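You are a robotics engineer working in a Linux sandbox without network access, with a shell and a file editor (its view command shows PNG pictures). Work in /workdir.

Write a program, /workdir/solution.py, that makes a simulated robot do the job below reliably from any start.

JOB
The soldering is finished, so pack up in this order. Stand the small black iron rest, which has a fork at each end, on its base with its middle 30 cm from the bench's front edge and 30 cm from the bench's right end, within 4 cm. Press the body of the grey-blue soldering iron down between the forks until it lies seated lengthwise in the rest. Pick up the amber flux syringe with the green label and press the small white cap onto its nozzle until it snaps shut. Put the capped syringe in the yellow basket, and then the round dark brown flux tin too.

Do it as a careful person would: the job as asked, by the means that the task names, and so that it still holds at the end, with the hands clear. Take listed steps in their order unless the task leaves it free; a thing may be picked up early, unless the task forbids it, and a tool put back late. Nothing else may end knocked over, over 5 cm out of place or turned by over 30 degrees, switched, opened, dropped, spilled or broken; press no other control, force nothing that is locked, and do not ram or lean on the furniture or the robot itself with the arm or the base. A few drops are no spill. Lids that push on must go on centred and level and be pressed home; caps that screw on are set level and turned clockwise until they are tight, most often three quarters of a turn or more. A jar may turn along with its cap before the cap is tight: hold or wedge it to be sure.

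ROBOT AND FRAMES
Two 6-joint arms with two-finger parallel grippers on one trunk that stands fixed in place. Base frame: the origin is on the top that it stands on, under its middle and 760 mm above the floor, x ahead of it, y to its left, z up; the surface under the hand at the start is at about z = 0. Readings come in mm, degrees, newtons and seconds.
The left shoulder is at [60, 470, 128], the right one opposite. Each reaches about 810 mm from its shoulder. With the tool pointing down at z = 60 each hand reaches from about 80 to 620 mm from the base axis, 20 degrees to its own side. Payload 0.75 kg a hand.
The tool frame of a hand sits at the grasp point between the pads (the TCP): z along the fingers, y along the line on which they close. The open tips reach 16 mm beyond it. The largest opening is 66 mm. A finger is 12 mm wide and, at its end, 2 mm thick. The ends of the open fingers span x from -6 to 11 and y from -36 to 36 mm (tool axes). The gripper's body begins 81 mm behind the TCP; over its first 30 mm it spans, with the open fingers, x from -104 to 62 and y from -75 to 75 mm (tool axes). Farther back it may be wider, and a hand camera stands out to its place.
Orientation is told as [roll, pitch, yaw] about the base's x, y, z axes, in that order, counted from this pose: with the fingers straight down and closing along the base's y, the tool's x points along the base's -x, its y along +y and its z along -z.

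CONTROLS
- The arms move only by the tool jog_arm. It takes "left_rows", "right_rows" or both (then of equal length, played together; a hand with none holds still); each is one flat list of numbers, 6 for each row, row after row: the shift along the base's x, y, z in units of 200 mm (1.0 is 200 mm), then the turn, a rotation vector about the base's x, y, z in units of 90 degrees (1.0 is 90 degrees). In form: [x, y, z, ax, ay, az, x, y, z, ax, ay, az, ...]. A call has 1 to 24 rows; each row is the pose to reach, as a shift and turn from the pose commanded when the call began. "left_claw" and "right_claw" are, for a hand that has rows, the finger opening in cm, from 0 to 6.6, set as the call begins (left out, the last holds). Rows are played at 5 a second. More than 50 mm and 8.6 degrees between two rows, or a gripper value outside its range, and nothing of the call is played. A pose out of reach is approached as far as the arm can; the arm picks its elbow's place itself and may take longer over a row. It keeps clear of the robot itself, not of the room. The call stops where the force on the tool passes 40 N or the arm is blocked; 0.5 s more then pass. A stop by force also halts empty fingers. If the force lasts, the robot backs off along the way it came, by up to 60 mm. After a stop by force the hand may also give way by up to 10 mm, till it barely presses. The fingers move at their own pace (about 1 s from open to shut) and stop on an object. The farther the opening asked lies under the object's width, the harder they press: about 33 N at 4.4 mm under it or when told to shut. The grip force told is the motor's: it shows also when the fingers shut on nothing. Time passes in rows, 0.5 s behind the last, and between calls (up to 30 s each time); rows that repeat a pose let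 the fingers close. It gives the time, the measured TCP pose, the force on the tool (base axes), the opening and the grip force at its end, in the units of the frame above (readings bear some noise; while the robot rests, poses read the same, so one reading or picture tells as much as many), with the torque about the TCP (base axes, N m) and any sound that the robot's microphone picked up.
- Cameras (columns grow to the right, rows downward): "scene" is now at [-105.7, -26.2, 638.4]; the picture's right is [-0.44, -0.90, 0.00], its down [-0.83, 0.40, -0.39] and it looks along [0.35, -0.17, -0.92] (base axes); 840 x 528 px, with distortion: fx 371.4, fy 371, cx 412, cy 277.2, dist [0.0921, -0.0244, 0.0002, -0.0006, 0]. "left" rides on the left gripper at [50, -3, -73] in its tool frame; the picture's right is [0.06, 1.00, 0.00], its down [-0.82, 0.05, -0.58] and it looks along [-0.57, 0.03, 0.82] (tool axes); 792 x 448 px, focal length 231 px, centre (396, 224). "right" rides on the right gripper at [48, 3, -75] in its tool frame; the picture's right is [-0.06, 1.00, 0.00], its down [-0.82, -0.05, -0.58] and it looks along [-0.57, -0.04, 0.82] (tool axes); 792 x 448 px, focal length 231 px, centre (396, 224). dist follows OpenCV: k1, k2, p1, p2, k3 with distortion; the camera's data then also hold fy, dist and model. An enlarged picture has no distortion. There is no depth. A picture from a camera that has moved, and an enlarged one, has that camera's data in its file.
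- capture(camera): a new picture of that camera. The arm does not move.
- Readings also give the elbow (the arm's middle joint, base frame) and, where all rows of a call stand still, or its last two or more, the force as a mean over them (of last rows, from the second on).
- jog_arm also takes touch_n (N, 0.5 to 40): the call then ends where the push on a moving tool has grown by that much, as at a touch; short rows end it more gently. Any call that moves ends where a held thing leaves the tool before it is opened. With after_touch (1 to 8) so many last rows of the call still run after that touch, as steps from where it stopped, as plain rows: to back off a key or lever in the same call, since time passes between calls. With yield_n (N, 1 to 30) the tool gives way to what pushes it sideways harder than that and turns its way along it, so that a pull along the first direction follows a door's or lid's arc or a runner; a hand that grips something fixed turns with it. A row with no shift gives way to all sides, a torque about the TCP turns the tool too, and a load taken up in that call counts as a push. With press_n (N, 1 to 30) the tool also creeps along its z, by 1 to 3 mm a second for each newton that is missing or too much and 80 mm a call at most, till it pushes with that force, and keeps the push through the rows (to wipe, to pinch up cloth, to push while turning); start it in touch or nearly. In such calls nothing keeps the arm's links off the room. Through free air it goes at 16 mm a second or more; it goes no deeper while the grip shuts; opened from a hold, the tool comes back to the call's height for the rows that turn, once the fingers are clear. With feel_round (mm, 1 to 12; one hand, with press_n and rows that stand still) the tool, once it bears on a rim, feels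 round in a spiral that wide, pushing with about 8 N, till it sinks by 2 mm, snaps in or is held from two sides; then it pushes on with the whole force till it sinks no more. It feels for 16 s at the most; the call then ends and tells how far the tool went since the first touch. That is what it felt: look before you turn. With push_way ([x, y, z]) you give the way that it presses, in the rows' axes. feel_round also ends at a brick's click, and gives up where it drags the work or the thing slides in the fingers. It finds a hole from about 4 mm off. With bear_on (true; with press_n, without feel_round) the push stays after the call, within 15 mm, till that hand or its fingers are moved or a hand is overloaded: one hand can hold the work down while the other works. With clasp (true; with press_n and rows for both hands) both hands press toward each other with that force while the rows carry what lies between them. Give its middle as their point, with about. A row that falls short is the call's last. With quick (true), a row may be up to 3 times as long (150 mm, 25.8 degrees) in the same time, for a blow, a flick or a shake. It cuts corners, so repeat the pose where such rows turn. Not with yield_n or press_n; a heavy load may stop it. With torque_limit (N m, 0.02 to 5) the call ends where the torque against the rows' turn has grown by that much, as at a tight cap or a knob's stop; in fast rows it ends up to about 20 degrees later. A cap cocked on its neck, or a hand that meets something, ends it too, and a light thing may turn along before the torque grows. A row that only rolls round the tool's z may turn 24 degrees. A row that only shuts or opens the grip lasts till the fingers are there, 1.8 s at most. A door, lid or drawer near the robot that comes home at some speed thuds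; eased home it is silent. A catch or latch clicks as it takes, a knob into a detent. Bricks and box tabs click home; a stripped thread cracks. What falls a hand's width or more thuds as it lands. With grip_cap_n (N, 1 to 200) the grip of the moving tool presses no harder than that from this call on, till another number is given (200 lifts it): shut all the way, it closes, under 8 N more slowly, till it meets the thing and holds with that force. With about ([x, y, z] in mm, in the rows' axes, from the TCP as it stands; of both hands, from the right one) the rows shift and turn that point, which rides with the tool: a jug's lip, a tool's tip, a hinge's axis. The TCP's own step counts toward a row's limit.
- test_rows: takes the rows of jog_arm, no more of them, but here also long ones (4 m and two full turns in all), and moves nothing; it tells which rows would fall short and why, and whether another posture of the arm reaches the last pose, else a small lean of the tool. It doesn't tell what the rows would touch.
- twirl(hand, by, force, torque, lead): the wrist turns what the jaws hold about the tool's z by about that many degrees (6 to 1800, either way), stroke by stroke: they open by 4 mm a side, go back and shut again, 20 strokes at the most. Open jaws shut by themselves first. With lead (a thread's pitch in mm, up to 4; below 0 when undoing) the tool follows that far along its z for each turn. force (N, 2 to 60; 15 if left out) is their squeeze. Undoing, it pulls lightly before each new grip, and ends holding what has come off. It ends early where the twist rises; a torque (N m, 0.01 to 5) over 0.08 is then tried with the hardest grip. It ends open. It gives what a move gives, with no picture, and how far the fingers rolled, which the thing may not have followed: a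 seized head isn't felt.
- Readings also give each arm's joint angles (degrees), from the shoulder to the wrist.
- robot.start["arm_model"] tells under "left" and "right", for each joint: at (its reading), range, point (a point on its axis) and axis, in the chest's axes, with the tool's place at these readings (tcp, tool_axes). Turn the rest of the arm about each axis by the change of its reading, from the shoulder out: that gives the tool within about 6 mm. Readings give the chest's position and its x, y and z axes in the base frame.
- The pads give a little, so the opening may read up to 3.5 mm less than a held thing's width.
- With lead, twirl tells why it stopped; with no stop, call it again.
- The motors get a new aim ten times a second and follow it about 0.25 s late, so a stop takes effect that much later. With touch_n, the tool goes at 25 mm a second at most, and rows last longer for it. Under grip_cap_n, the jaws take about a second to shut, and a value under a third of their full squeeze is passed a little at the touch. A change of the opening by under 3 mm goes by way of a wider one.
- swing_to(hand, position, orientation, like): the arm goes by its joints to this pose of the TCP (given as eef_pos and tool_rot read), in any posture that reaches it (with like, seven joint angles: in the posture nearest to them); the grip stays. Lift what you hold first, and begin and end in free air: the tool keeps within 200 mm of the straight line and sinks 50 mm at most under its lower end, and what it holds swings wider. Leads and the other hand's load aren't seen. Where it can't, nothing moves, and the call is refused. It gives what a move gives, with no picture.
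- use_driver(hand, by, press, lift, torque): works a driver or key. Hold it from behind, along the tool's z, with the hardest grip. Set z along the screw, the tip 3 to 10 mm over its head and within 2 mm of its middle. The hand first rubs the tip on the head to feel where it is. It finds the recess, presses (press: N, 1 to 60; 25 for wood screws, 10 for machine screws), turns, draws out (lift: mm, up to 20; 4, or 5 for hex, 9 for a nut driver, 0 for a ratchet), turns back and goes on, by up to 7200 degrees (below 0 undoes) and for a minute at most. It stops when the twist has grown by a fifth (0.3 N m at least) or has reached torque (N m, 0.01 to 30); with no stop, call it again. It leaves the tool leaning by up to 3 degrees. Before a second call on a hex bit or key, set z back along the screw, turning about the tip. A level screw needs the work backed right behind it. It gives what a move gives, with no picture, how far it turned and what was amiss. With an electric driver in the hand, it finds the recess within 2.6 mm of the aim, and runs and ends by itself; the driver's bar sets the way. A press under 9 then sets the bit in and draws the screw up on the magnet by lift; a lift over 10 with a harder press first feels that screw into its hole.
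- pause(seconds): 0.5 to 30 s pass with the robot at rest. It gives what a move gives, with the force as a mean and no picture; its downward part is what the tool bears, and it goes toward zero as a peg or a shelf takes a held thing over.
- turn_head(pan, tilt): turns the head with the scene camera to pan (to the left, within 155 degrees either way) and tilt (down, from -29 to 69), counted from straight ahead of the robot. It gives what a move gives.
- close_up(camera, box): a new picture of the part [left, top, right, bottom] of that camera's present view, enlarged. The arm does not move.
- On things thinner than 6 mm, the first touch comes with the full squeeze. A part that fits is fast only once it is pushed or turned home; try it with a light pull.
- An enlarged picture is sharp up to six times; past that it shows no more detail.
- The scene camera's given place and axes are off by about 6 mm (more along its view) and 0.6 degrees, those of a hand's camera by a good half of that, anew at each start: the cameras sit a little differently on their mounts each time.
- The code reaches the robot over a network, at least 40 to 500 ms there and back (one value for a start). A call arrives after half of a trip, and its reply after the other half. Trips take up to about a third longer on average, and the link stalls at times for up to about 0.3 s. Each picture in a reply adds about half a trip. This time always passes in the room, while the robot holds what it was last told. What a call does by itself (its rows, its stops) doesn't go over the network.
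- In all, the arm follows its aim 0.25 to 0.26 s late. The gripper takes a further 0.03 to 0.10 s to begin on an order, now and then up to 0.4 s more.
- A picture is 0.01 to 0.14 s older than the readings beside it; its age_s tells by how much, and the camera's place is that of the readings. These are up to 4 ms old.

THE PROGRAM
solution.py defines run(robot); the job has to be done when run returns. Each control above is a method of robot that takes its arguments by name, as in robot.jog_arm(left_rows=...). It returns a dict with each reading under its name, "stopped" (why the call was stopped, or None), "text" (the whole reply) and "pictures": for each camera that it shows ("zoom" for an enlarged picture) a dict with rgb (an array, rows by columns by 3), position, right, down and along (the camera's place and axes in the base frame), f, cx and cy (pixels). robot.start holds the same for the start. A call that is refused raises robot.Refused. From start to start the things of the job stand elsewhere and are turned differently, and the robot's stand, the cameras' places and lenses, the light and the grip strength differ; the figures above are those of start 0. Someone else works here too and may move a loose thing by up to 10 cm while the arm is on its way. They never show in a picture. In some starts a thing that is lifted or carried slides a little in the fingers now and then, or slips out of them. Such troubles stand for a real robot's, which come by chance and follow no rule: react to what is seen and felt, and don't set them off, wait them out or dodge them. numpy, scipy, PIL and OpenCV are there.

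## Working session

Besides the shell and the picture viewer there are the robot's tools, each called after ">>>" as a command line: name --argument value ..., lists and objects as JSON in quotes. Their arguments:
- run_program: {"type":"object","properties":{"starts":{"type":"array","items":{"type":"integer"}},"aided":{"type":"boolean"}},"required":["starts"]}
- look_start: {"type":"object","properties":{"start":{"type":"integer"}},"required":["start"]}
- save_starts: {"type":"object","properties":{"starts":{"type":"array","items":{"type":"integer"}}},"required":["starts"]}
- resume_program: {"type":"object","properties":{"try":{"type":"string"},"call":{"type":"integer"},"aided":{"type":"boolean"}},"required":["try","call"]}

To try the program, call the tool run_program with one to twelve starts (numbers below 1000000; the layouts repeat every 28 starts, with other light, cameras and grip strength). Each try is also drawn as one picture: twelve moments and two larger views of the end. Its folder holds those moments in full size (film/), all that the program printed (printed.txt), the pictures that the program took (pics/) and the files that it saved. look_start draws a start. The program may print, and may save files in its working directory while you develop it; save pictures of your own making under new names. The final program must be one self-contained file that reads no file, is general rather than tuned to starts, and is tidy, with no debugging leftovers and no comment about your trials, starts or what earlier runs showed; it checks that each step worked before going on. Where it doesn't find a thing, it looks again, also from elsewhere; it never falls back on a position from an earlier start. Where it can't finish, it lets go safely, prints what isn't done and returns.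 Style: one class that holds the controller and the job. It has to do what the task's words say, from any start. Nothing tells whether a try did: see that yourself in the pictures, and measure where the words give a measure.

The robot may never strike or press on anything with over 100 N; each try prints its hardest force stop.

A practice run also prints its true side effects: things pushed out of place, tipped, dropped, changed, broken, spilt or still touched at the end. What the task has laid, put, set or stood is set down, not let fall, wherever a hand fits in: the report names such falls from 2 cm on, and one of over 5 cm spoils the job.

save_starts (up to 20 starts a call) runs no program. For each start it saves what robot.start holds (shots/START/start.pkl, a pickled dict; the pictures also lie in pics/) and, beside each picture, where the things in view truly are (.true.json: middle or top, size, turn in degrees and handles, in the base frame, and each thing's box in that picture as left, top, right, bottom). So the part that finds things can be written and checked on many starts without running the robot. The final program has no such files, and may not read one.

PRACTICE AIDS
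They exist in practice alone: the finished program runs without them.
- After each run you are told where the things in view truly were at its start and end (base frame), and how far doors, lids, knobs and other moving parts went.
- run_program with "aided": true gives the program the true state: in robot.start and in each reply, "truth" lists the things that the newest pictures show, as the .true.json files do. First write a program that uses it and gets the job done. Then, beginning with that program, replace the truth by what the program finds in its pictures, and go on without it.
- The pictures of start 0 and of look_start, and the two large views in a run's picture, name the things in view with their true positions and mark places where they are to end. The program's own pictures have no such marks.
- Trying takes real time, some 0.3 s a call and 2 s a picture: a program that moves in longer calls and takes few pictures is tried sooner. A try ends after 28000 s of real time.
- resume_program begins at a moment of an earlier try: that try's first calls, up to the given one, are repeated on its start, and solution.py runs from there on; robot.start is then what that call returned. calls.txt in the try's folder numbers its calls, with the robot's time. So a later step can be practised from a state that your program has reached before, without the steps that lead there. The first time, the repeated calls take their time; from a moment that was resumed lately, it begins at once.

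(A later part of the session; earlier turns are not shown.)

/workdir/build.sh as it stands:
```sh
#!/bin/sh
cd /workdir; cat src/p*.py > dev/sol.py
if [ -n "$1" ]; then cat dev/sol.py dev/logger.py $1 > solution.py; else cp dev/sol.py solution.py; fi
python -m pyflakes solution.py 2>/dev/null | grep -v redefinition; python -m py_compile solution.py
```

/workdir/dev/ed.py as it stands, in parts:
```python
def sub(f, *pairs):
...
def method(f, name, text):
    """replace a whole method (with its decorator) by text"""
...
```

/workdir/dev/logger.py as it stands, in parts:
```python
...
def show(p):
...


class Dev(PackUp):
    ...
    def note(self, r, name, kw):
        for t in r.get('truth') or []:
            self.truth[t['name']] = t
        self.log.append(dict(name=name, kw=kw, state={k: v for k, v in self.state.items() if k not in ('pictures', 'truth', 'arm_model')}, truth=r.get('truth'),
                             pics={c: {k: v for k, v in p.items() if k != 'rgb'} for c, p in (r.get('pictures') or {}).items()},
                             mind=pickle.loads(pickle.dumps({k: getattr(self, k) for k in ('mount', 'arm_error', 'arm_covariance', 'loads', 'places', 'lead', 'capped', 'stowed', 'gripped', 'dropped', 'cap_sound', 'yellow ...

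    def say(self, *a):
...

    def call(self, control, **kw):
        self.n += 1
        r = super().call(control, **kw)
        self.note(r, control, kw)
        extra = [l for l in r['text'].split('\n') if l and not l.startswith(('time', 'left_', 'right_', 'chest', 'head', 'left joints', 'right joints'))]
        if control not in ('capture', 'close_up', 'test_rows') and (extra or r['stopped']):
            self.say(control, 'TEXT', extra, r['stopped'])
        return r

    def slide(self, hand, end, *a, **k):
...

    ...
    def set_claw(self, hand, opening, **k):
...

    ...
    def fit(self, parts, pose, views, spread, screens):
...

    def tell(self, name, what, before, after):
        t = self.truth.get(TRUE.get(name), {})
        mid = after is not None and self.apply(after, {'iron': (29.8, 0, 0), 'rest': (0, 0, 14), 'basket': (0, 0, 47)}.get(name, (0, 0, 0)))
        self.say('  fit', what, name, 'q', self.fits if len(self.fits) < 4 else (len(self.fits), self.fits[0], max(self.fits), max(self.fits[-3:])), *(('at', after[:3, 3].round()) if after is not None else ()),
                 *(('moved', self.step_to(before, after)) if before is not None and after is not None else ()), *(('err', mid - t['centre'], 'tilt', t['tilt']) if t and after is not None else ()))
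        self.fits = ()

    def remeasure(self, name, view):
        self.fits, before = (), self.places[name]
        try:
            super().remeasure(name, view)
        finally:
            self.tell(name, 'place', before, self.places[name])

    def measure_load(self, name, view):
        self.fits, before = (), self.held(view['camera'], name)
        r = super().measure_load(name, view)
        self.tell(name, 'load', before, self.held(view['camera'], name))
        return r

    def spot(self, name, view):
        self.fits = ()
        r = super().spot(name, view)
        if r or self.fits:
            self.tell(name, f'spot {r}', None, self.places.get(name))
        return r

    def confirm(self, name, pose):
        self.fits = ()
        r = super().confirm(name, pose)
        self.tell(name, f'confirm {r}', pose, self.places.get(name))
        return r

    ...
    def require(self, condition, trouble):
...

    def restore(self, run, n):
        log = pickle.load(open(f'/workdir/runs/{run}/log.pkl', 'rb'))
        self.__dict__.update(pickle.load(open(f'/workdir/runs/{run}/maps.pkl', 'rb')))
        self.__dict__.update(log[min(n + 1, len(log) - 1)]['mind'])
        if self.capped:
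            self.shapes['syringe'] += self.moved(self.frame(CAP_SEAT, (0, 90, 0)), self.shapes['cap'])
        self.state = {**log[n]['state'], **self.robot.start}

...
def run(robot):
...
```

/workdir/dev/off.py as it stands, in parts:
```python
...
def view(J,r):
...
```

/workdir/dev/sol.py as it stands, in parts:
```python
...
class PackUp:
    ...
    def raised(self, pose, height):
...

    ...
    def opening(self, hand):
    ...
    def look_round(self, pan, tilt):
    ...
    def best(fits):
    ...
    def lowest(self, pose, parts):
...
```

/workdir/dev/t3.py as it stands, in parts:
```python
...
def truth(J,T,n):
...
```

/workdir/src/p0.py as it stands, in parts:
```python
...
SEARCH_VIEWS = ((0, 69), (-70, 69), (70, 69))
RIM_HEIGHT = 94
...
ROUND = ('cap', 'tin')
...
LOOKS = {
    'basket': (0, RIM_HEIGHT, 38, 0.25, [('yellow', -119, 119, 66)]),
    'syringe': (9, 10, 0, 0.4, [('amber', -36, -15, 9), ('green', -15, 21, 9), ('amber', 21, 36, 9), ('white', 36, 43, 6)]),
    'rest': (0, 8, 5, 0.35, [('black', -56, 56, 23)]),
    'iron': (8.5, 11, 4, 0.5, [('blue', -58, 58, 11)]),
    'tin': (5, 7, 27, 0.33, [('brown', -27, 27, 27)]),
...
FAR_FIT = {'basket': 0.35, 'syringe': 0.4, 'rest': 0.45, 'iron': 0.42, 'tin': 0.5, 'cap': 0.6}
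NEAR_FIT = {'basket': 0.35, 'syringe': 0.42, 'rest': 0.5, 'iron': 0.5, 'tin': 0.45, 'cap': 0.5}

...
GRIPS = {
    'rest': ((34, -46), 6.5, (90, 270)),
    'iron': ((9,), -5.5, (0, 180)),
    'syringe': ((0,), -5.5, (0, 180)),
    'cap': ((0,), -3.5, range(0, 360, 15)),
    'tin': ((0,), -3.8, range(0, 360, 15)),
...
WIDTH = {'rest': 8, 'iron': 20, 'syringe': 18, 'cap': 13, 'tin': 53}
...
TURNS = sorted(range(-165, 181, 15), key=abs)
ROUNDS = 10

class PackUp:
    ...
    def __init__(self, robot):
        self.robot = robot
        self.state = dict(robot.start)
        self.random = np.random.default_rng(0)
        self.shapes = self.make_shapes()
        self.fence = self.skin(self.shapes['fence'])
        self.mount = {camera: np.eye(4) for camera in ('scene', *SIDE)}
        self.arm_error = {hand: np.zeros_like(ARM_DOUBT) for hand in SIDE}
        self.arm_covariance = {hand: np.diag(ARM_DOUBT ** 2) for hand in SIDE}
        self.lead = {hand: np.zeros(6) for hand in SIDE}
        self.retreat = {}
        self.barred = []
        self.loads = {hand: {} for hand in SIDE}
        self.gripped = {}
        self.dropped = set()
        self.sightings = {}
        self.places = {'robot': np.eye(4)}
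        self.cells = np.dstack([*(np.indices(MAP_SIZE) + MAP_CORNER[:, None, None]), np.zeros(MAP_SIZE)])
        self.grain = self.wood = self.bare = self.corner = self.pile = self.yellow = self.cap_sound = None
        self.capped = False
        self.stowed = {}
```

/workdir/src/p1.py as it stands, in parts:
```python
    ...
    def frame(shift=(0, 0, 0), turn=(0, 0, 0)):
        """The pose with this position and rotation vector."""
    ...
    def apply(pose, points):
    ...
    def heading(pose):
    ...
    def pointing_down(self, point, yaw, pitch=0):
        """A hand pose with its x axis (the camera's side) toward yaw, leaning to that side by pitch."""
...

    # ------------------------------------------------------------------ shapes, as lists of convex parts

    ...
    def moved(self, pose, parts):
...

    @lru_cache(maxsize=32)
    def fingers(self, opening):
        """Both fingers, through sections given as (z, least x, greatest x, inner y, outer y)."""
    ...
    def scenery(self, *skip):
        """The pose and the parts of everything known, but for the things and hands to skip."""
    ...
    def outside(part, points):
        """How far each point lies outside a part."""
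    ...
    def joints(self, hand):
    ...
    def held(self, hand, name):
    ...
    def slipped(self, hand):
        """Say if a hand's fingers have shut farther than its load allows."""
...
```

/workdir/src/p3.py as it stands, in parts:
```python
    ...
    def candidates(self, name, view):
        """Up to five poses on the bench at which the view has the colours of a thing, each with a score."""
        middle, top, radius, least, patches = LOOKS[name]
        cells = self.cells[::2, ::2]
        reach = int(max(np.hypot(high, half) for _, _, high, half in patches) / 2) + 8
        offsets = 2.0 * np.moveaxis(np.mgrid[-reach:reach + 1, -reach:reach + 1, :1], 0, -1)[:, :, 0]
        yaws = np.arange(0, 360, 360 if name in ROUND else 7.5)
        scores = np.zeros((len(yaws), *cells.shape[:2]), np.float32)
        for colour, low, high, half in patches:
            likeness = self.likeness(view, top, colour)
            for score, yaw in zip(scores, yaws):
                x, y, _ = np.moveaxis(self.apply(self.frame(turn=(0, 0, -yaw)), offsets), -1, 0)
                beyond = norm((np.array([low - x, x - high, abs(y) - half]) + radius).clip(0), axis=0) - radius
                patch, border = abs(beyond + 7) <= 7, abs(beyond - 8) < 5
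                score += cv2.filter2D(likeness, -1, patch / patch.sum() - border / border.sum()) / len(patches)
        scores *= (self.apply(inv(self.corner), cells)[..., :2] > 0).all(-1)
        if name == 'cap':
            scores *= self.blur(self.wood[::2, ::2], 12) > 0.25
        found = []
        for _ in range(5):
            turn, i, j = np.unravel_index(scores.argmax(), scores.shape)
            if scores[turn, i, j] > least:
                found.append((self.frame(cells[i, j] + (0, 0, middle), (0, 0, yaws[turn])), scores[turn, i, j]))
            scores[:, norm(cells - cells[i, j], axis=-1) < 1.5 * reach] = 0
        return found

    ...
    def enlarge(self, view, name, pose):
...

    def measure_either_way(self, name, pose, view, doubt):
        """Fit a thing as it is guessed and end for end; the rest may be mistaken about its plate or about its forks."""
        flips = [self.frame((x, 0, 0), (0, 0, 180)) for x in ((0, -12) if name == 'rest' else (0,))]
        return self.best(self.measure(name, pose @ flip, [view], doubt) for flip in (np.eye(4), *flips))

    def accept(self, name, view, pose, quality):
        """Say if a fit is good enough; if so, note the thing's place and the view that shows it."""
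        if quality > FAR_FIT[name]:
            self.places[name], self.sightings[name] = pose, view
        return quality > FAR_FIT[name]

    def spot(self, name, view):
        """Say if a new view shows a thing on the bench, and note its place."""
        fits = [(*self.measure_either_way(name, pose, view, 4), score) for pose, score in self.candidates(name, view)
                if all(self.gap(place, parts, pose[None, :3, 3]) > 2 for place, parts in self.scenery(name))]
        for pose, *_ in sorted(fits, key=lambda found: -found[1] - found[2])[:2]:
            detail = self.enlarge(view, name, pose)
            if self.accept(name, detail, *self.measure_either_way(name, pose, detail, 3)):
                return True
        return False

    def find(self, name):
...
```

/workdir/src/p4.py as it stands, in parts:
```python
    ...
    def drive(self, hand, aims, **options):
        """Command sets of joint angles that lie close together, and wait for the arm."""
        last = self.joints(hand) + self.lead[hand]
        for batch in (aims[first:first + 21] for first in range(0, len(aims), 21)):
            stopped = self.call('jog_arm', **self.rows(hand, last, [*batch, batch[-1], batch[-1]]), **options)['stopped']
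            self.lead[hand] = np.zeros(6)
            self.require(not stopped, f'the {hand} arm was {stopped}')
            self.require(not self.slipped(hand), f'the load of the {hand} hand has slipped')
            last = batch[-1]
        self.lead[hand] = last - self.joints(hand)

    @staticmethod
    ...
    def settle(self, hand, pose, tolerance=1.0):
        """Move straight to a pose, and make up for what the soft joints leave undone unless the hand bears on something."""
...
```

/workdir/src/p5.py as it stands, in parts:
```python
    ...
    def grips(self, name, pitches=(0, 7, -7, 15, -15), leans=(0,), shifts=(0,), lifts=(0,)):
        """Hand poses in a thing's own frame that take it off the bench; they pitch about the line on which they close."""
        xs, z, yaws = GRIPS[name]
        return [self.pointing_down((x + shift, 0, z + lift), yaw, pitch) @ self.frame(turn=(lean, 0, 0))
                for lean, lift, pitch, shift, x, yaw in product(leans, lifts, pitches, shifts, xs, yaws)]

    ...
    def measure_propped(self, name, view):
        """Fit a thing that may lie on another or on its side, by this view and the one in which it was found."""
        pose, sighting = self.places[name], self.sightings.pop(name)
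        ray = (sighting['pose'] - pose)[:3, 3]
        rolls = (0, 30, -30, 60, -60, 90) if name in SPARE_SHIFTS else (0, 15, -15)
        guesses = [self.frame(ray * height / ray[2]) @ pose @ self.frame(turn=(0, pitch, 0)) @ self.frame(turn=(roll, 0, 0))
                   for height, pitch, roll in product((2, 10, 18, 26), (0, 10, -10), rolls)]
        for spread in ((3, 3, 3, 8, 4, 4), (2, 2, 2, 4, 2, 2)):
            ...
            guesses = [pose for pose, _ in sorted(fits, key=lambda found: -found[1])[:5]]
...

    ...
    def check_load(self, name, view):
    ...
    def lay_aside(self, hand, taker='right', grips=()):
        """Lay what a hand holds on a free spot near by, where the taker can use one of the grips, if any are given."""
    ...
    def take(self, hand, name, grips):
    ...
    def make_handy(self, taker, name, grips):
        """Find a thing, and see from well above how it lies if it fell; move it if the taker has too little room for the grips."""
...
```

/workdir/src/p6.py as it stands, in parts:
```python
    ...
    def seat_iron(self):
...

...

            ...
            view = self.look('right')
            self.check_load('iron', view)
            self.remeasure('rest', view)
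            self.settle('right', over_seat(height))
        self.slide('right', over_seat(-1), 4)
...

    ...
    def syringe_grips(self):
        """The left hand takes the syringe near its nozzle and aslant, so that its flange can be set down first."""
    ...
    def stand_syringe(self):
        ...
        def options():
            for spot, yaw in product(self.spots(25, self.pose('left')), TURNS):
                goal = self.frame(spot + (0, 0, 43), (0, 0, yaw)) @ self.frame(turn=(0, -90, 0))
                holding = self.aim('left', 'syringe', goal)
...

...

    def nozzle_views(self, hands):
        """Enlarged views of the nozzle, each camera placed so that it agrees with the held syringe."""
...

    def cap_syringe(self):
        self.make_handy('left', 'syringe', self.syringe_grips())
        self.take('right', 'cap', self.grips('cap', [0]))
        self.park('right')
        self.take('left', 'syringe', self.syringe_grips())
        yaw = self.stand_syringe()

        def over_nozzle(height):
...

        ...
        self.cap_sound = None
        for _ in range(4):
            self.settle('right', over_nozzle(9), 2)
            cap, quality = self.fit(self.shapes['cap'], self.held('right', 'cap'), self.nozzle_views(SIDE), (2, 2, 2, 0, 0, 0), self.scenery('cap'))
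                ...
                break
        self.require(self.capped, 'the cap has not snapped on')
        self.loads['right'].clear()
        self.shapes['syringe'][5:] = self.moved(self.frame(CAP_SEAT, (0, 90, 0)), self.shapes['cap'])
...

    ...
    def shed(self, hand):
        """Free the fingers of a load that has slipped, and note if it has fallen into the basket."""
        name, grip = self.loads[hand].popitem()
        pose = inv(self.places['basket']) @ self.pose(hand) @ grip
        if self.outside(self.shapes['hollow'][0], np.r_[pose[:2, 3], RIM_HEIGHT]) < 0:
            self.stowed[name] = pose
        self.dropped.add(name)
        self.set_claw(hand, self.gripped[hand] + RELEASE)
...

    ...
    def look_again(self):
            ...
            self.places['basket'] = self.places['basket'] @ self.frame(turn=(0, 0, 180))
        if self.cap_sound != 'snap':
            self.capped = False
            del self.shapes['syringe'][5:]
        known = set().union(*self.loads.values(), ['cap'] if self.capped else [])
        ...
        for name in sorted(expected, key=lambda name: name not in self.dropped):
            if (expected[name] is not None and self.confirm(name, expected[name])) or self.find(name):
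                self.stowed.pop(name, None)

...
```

```bash
cd /workdir && cat > dev/x.py <<'E'
from ed import *
sub('src/p0.py',
 ("ROUNDS = 10", "ROUNDS = 16"),
 ("        self.dropped = set()\n", "        self.dropped = set()\n        self.rolls = dict.fromkeys(LOOKS, 0)\n"),
 ("        self.capped = False\n", "        self.capped = self.cap_fell = False\n"),
 ("'tin': 0.45, 'cap': 0.5}", "'tin': 0.45, 'cap': 0.56}"))
sub('src/p1.py',
 ("    # ------------------------------------------------------------------ shapes, as", '''    def standing(self, point, yaw):
        """The pose of the syringe as it stands on its flange, under a point."""
        return self.frame((*point[:2], 43), (0, 0, yaw)) @ self.frame(turn=(0, -90, 0))

    # ------------------------------------------------------------------ shapes, as'''),
 ("    @lru_cache(maxsize=32)\n", '''    def roll_shape(self, name, roll):
        """Roll a thing about the x axis of its frame."""
        self.shapes[name] = self.moved(self.frame(turn=(roll, 0, 0)), self.shapes[name])
        self.rolls[name] = (self.rolls[name] + roll) % 360

    @lru_cache(maxsize=32)
'''))
method('src/p3.py','measure','''
    def measure(self, name, pose, view, doubt, rise=0, tilt=0):
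        """Fit a thing at rest; its place and heading are known to 'doubt', its height to 'rise' and its lean to 'tilt'."""
        spread = np.array([(doubt, doubt, rise), (tilt, tilt, 0 if name in ROUND else doubt)]) @ np.square(pose[:3, :3])
        return self.fit(self.shapes[name], pose, [view], spread.ravel(), self.scenery(name))
''')
method('src/p3.py','measure_either_way','''
    def measure_any_way(self, name, pose, view, doubt):
        """Fit a thing as it is guessed and end for end, and a cap that has fallen also on its side."""
        guesses = [pose, *(pose @ self.frame((x, 0, 0), (0, 0, 180)) for x in ((0, -12) if name == 'rest' else (0,)))]
        if name == 'cap' and name in self.dropped:
            guesses = [self.frame(pose[:3, 3], (0, 0, yaw)) @ self.frame(turn=(roll - self.rolls[name], 0, 0))
                       for roll, yaw in [(0, 0), *product([90], TURNS)]]
        return self.best(self.measure(name, guess, view, doubt) for guess in guesses)

    def note_place(self, name, pose):
        """Note a thing's pose; of a lying thing, whichever side is up counts as its top."""
        roll = 90 * round(np.degrees(np.arctan2(pose[2, 1], pose[2, 2])) / 90) if abs(pose[2, 0]) < 0.8 else 0
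        self.places[name] = pose @ self.frame(turn=(-roll, 0, 0))
        self.roll_shape(name, roll)
''')
sub('src/p3.py',
 ("            self.places[name], self.sightings[name] = pose, view\n", "            self.note_place(name, pose)\n            self.sightings[name] = view\n"),
 ("self.measure_either_way(name, pose, view, 4)", "self.measure_any_way(name, pose, view, 4)"),
 ("self.measure_either_way(name, pose, detail, 3)", "self.measure_any_way(name, pose, detail, 3)"))
method('src/p3.py','confirm','''
    def confirm(self, name, pose, least):
        """Say if the head camera sees a thing at least this well at about a pose, if one is given, and note its place."""
        if pose is None:
            return False
        detail = self.enlarge(self.look_round(*SEARCH_VIEWS[0]), name, pose)
        pose, quality = self.measure(name, pose, detail, 3)
        return quality > least and self.accept(name, detail, pose, quality)
''')
sub('src/p4.py',
 ("""            self.lead[hand] = np.zeros(6)
            self.require(not stopped, f'the {hand} arm was {stopped}')
            self.require(not self.slipped(hand), f'the load of the {hand} hand has slipped')
            last = batch[-1]
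        self.lead[hand] = last - self.joints(hand)
""", """            last = self.joints(hand) if stopped else batch[-1]
            self.lead[hand] = last - self.joints(hand)
            self.require(not stopped, f'the {hand} arm was {stopped}')
            self.require(not self.slipped(hand), f'the load of the {hand} hand has slipped')
"""))
sub('src/p5.py',
 ("        xs, z, yaws = GRIPS[name]\n", "        xs, z, yaws = GRIPS[name]\n        yaws = [yaw for yaw in yaws if yaw % 90 == 0 or self.rolls[name] % 180 == 0]\n"),
 ("        ray = (sighting['pose'] - pose)[:3, 3]\n", "        if name == 'cap':\n            return self.measure_any_way(name, pose, self.enlarge(view, name, pose), 3)\n        ray = (sighting['pose'] - pose)[:3, 3]\n"))
method('src/p5.py','remeasure','''
    def remeasure(self, name, view):
        """Measure a thing from close by, and make sure that it is still there; if the cap is not, it may have tumbled."""
        pose, quality = self.measure(name, self.places[name], view, 3, 1 if view['placed'] and name != 'rest' else 3, 0.3)
        if name in self.sightings and name in WIDTH and (quality < NEAR_FIT[name] + 0.1 or name in self.dropped):
            propped, better = self.measure_propped(name, view)
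            pose, quality = self.best([(pose, quality), (propped, better + (0.05 if name in self.dropped else -0.05))])
        if name == 'cap' and quality <= NEAR_FIT[name]:
            self.dropped.add(name)
        self.require(quality > NEAR_FIT[name], f'the {name} is not where it was')
        self.sightings.pop(name, None)
        self.note_place(name, pose)
''')
method('src/p5.py','measure_load','''
    def measure_load(self, name, view):
        """Measure how a thing lies in the hand that took the view, where it may have slid or pivoted; say if that worked."""
        hand = view['camera']
        pose, parts, screens = self.pose(hand), self.moved(self.loads[hand][name], self.shapes[name]), self.scenery(name)
        spread, turns = ((2, 1.5, 1, 0, 0, 0), (0,)) if name == 'cap' else ((3, 1.5, 2, 2, 4, 2), (0, -15, 15))
        fits = [self.fit(parts, pose @ self.frame((x, 0, z), (0, turn, 0)), [view], spread, screens)
                for x, z, turn in product((0, -7, 7), (0, 4), turns)]
        slid, better = self.best(fits)
        seen, quality = self.best([fits[0], (slid, better - 0.1)])
        if quality > 0.35:
            self.loads[hand][name] = inv(pose) @ seen @ self.loads[hand][name]
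        return quality > 0.35
''')
sub('src/p6.py',
 ("            self.check_load('iron', view)\n", "            self.check_load('iron', view)\n            self.require(abs(self.held('right', 'iron')[2, 0]) < 0.2, 'the iron has pivoted in the fingers')\n"),
 ("goal = self.frame(spot + (0, 0, 43), (0, 0, yaw)) @ self.frame(turn=(0, -90, 0))", "goal = self.standing(spot, yaw)"),
 ("    def nozzle_views(", '''    def stand_cap(self):
        """Turn a cap that has tumbled back onto its open end: take it leaning one way, and set it down leaning the other."""
        self.cap_fell |= 'cap' in self.dropped
        self.make_handy('right', 'cap', self.grips('cap', [0]))
        grips = [self.pointing_down((0, 0, 0), yaw, pitch) @ self.frame((0, 0, 2.5)) for yaw, pitch in ((90, -35), (270, 45))]
        while self.rolls['cap']:
            self.take('right', 'cap', grips)
            self.loads['right']['cap'] = self.loads['right']['cap'] @ self.frame(turn=(80, 0, 0))
            self.roll_shape('cap', -90)
            self.lay_aside('right')

    def nozzle_views('''),
 ("""    def cap_syringe(self):
        self.make_handy('left', 'syringe', self.syringe_grips())
""", '''    def cap_syringe(self):
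        """Press the cap onto the standing syringe; its ends look alike, so one that fell and does not snap is upside down."""
        self.make_handy('left', 'syringe', self.syringe_grips())
        self.stand_cap()
'''),
 ("        for _ in range(4):\n            self.settle('right', over_nozzle(9), 2)", "        for _ in range(2 if self.cap_fell else 4):\n            self.settle('right', over_nozzle(9), 2)"),
 ("        self.require(self.capped, 'the cap has not snapped on')\n", "        if self.cap_fell and not self.capped:\n            self.roll_shape('cap', 180)\n        self.require(self.capped, 'the cap has not snapped on')\n"),
 ("""        pose = inv(self.places['basket']) @ self.pose(hand) @ grip
        if self.outside(self.shapes['hollow'][0], np.r_[pose[:2, 3], RIM_HEIGHT]) < 0:
            self.stowed[name] = pose
""", """        pose = self.pose(hand) @ grip
        in_basket = inv(self.places['basket']) @ pose
        if self.outside(self.shapes['hollow'][0], np.r_[in_basket[:2, 3], RIM_HEIGHT]) < 0:
            self.stowed[name] = in_basket
        elif name == 'syringe' and pose[2, 0] > 0.9:
            self.places[name] = self.standing(self.apply(pose, (-40, 0, 0)), self.heading(pose @ self.frame(turn=(0, 90, 0))))
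"""),
 ('"""Free the fingers of a load that has slipped, and note if it has fallen into the basket."""', '"""Free the fingers of a load that has slipped; note if it has fallen into the basket, or may have landed on end."""'),
 ("        if self.cap_sound != 'snap':\n            self.capped = False\n", "        if self.capped and self.cap_sound != 'snap':\n            self.capped = False\n            self.dropped.add('cap')\n"),
 ("if (expected[name] is not None and self.confirm(name, expected[name])) or self.find(name):", "if self.confirm(name, expected[name], 0.6) or self.find(name) or self.confirm(name, expected[name], 0):"))
sub('dev/logger.py',
 ("    def confirm(self, name, pose):\n        self.fits = ()\n        r = super().confirm(name, pose)\n        self.tell(", "    def confirm(self, name, pose, least):\n        self.fits = ()\n        r = super().confirm(name, pose, least)\n        if pose is not None:\n          self.tell("),
 ("'cap_sound', 'yellow')", "'cap_sound', 'yellow', 'rolls', 'cap_fell')"),
 ("self.say('  fit', what, name, 'q',", "self.say('  fit', what, name + str(self.rolls[name] or ''), 'q',"),
 ("        if self.capped:\n", "        for name, roll in self.rolls.items():\n            self.shapes[name] = self.moved(self.frame(turn=(roll, 0, 0)), self.shapes[name])\n        if self.capped:\n"),
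 ("'left joints', 'right joints'))]", "'left joints', 'right joints', 'stops so far'))]"))
E
python dev/x.py; grep -n "measure_either\|self.measure(" src/*.py; grep -c "heard: snap" runs/025_*/dev.txt | head -3; for f in runs/02[35]_*/dev.txt; do grep -c "fit over nozzle" $f; done | sort | uniq -c; wc -l dev/t53.txt; sort -k6 -n -r dev/t53.txt | head -20
```

```text
src/p3.py:55:        return self.best(self.measure(name, guess, view, doubt) for guess in guesses)
src/p3.py:97:        pose, quality = self.measure(name, pose, detail, 3)
src/p5.py:41:        pose, quality = self.measure(name, self.places[name], view, 3, 1 if view['placed'] and name != 'rest' else 3, 0.3)
runs/025_start60/dev.txt:1
runs/025_start64/dev.txt:1
runs/025_start71/dev.txt:1
      1 0
     22 1
      1 2
54 dev/t53.txt
023_start35 178 tin 0.49 0.67 0.17 [ -1. -10.  -3.   2.  16.   0.] err [ 4.2  9.  -7.6] tilt 78
023_start35 106 syringe 0.59 0.68 0.09 [-3.  1.  7. -1. -5.  1.] err [-3.4 -2.6 -5.7] tilt 1
023_start35 101 syringe 0.62 0.67 0.05 [-2.  0.  6. -0. -3.  0.] err [ 0.9 -1.2 -0.3] tilt 90
023_start31 91 cap 0.75 0.80 0.05 [-1. -0.  4. -0. 15. -0.] err [ 1.2  0.6 -2.6] tilt 0
023_start37 179 tin 0.67 0.71 0.04 [ 1.  1.  0.  1. -4. -1.] err [1.  3.  3.2] tilt 78
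023_start37 168 tin 0.84 0.88 0.04 [ 2.  0.  1. -1.  7. -0.] err [-2.6  3.5  0.3] tilt 46
023_start35 69 iron 0.75 0.79 0.04 [-0. -0.  0. -0.  0. -0.] err [ 2.5  3.3 -4.1] tilt 1
023_start34 184 tin 0.73 0.77 0.04 [-0.  0.  4.  1.  0. -0.] err [0.3 0.6 1.7] tilt 102
023_start34 164 tin 0.84 0.88 0.04 [-0. -0.  1.  0. -1.  0.] err [ 0.6 -1.2 -2.4] tilt 1
023_start34 112 syringe 0.66 0.70 0.04 [-2.  1.  5. -0. -3.  0.] err [-1.2 -2.3 -3.2] tilt 1
023_start37 69 iron 0.76 0.78 0.03 [-1. -0.  0.  0.  0.  0.] err [-1.   3.1  0. ] tilt 3
023_start37 134 syringe 0.57 0.61 0.03 [-11.  -0.   1.  -0.  16.  -1.] err [ 0.4  1.7 -1.1] tilt 41
023_start35 86 cap 0.74 0.77 0.03 [-1.  0.  1. -0.  0.  0.] err [-0.9 -0.6 -1.4] tilt 0
023_start31 184 tin 0.72 0.75 0.03 [  3.   1.   1.  -1. -20.  -2.] err [-2.5  3.2  1.4] tilt 78
023_start37 66 iron 0.77 0.79 0.02 [-0. -0.  0.  0.  0. -0.] err [-0.4  3.4  0.3] tilt 2
023_start37 44 rest 0.70 0.72 0.02 [-0. -0.  0.  0. -0.  0.] err [-0.8  0.8 -0.1] tilt 0
023_start37 158 tin 0.83 0.85 0.02 [-0.  0.  0. -0. -1.  0.] err [-0.7  1.7 -1.9] tilt 0
023_start37 107 syringe 0.71 0.73 0.02 [-0.  0.  1. -0. -1.  0.] err [-1.9 -0.4 -3.8] tilt 1
023_start34 70 iron 0.75 0.77 0.02 [ 0. -0.  0.  1. -1.  0.] err [ 1.2 -1.  -1.3] tilt 2
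023_start34 65 iron 0.72 0.74 0.02 [ 1. -0.  2.  1.  2. -0.] err [ 1.5 -0.4 -1.8] tilt 13
```

```bash
cd /workdir && cat > dev/drop3.py <<'E'


def main(J):
    seed = int(abs(sum(J.state['right_eef_pos'])) * 10)
    rng = np.random.default_rng(seed)
    follow, left = J.follow, {'cap': 4, ('syringe', 'capped')[seed % 2]: 1}

    def dropping(hand, poses):
        for name in J.loads[hand]:
            key = 'capped' if name == 'syringe' and J.capped else name
            k = rng.integers(1, len(poses) + 1) if name == 'cap' else len(poses) if key == 'syringe' else min(3, len(poses))
            pose = poses[k - 1] @ J.loads[hand][name]
            low = J.lowest(pose, J.shapes[name])
            if J.truth.get('syringe cap', {}).get('tilt', 0) > 45:
                left['cap'] = 0
            if left.get(key) and (low > 15 if name == 'cap' else pose[2, 0] > 0.95 and 3 < low < 30):
                left[key] -= 1
                follow(hand, poses[:k])
                J.say('DROP', key, round(low), show(J.held(hand, name)))
                J.set_claw(hand, J.opening(hand) + 6)
                if name == 'syringe':
                    J.slide(hand, J.raised(J.pose(hand), 45))
                J.set_claw(hand, 0)
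        follow(hand, poses)

    J.follow = dropping
    J.run()
E
./build.sh dev/drop3.py
```

```text
(no output)
```

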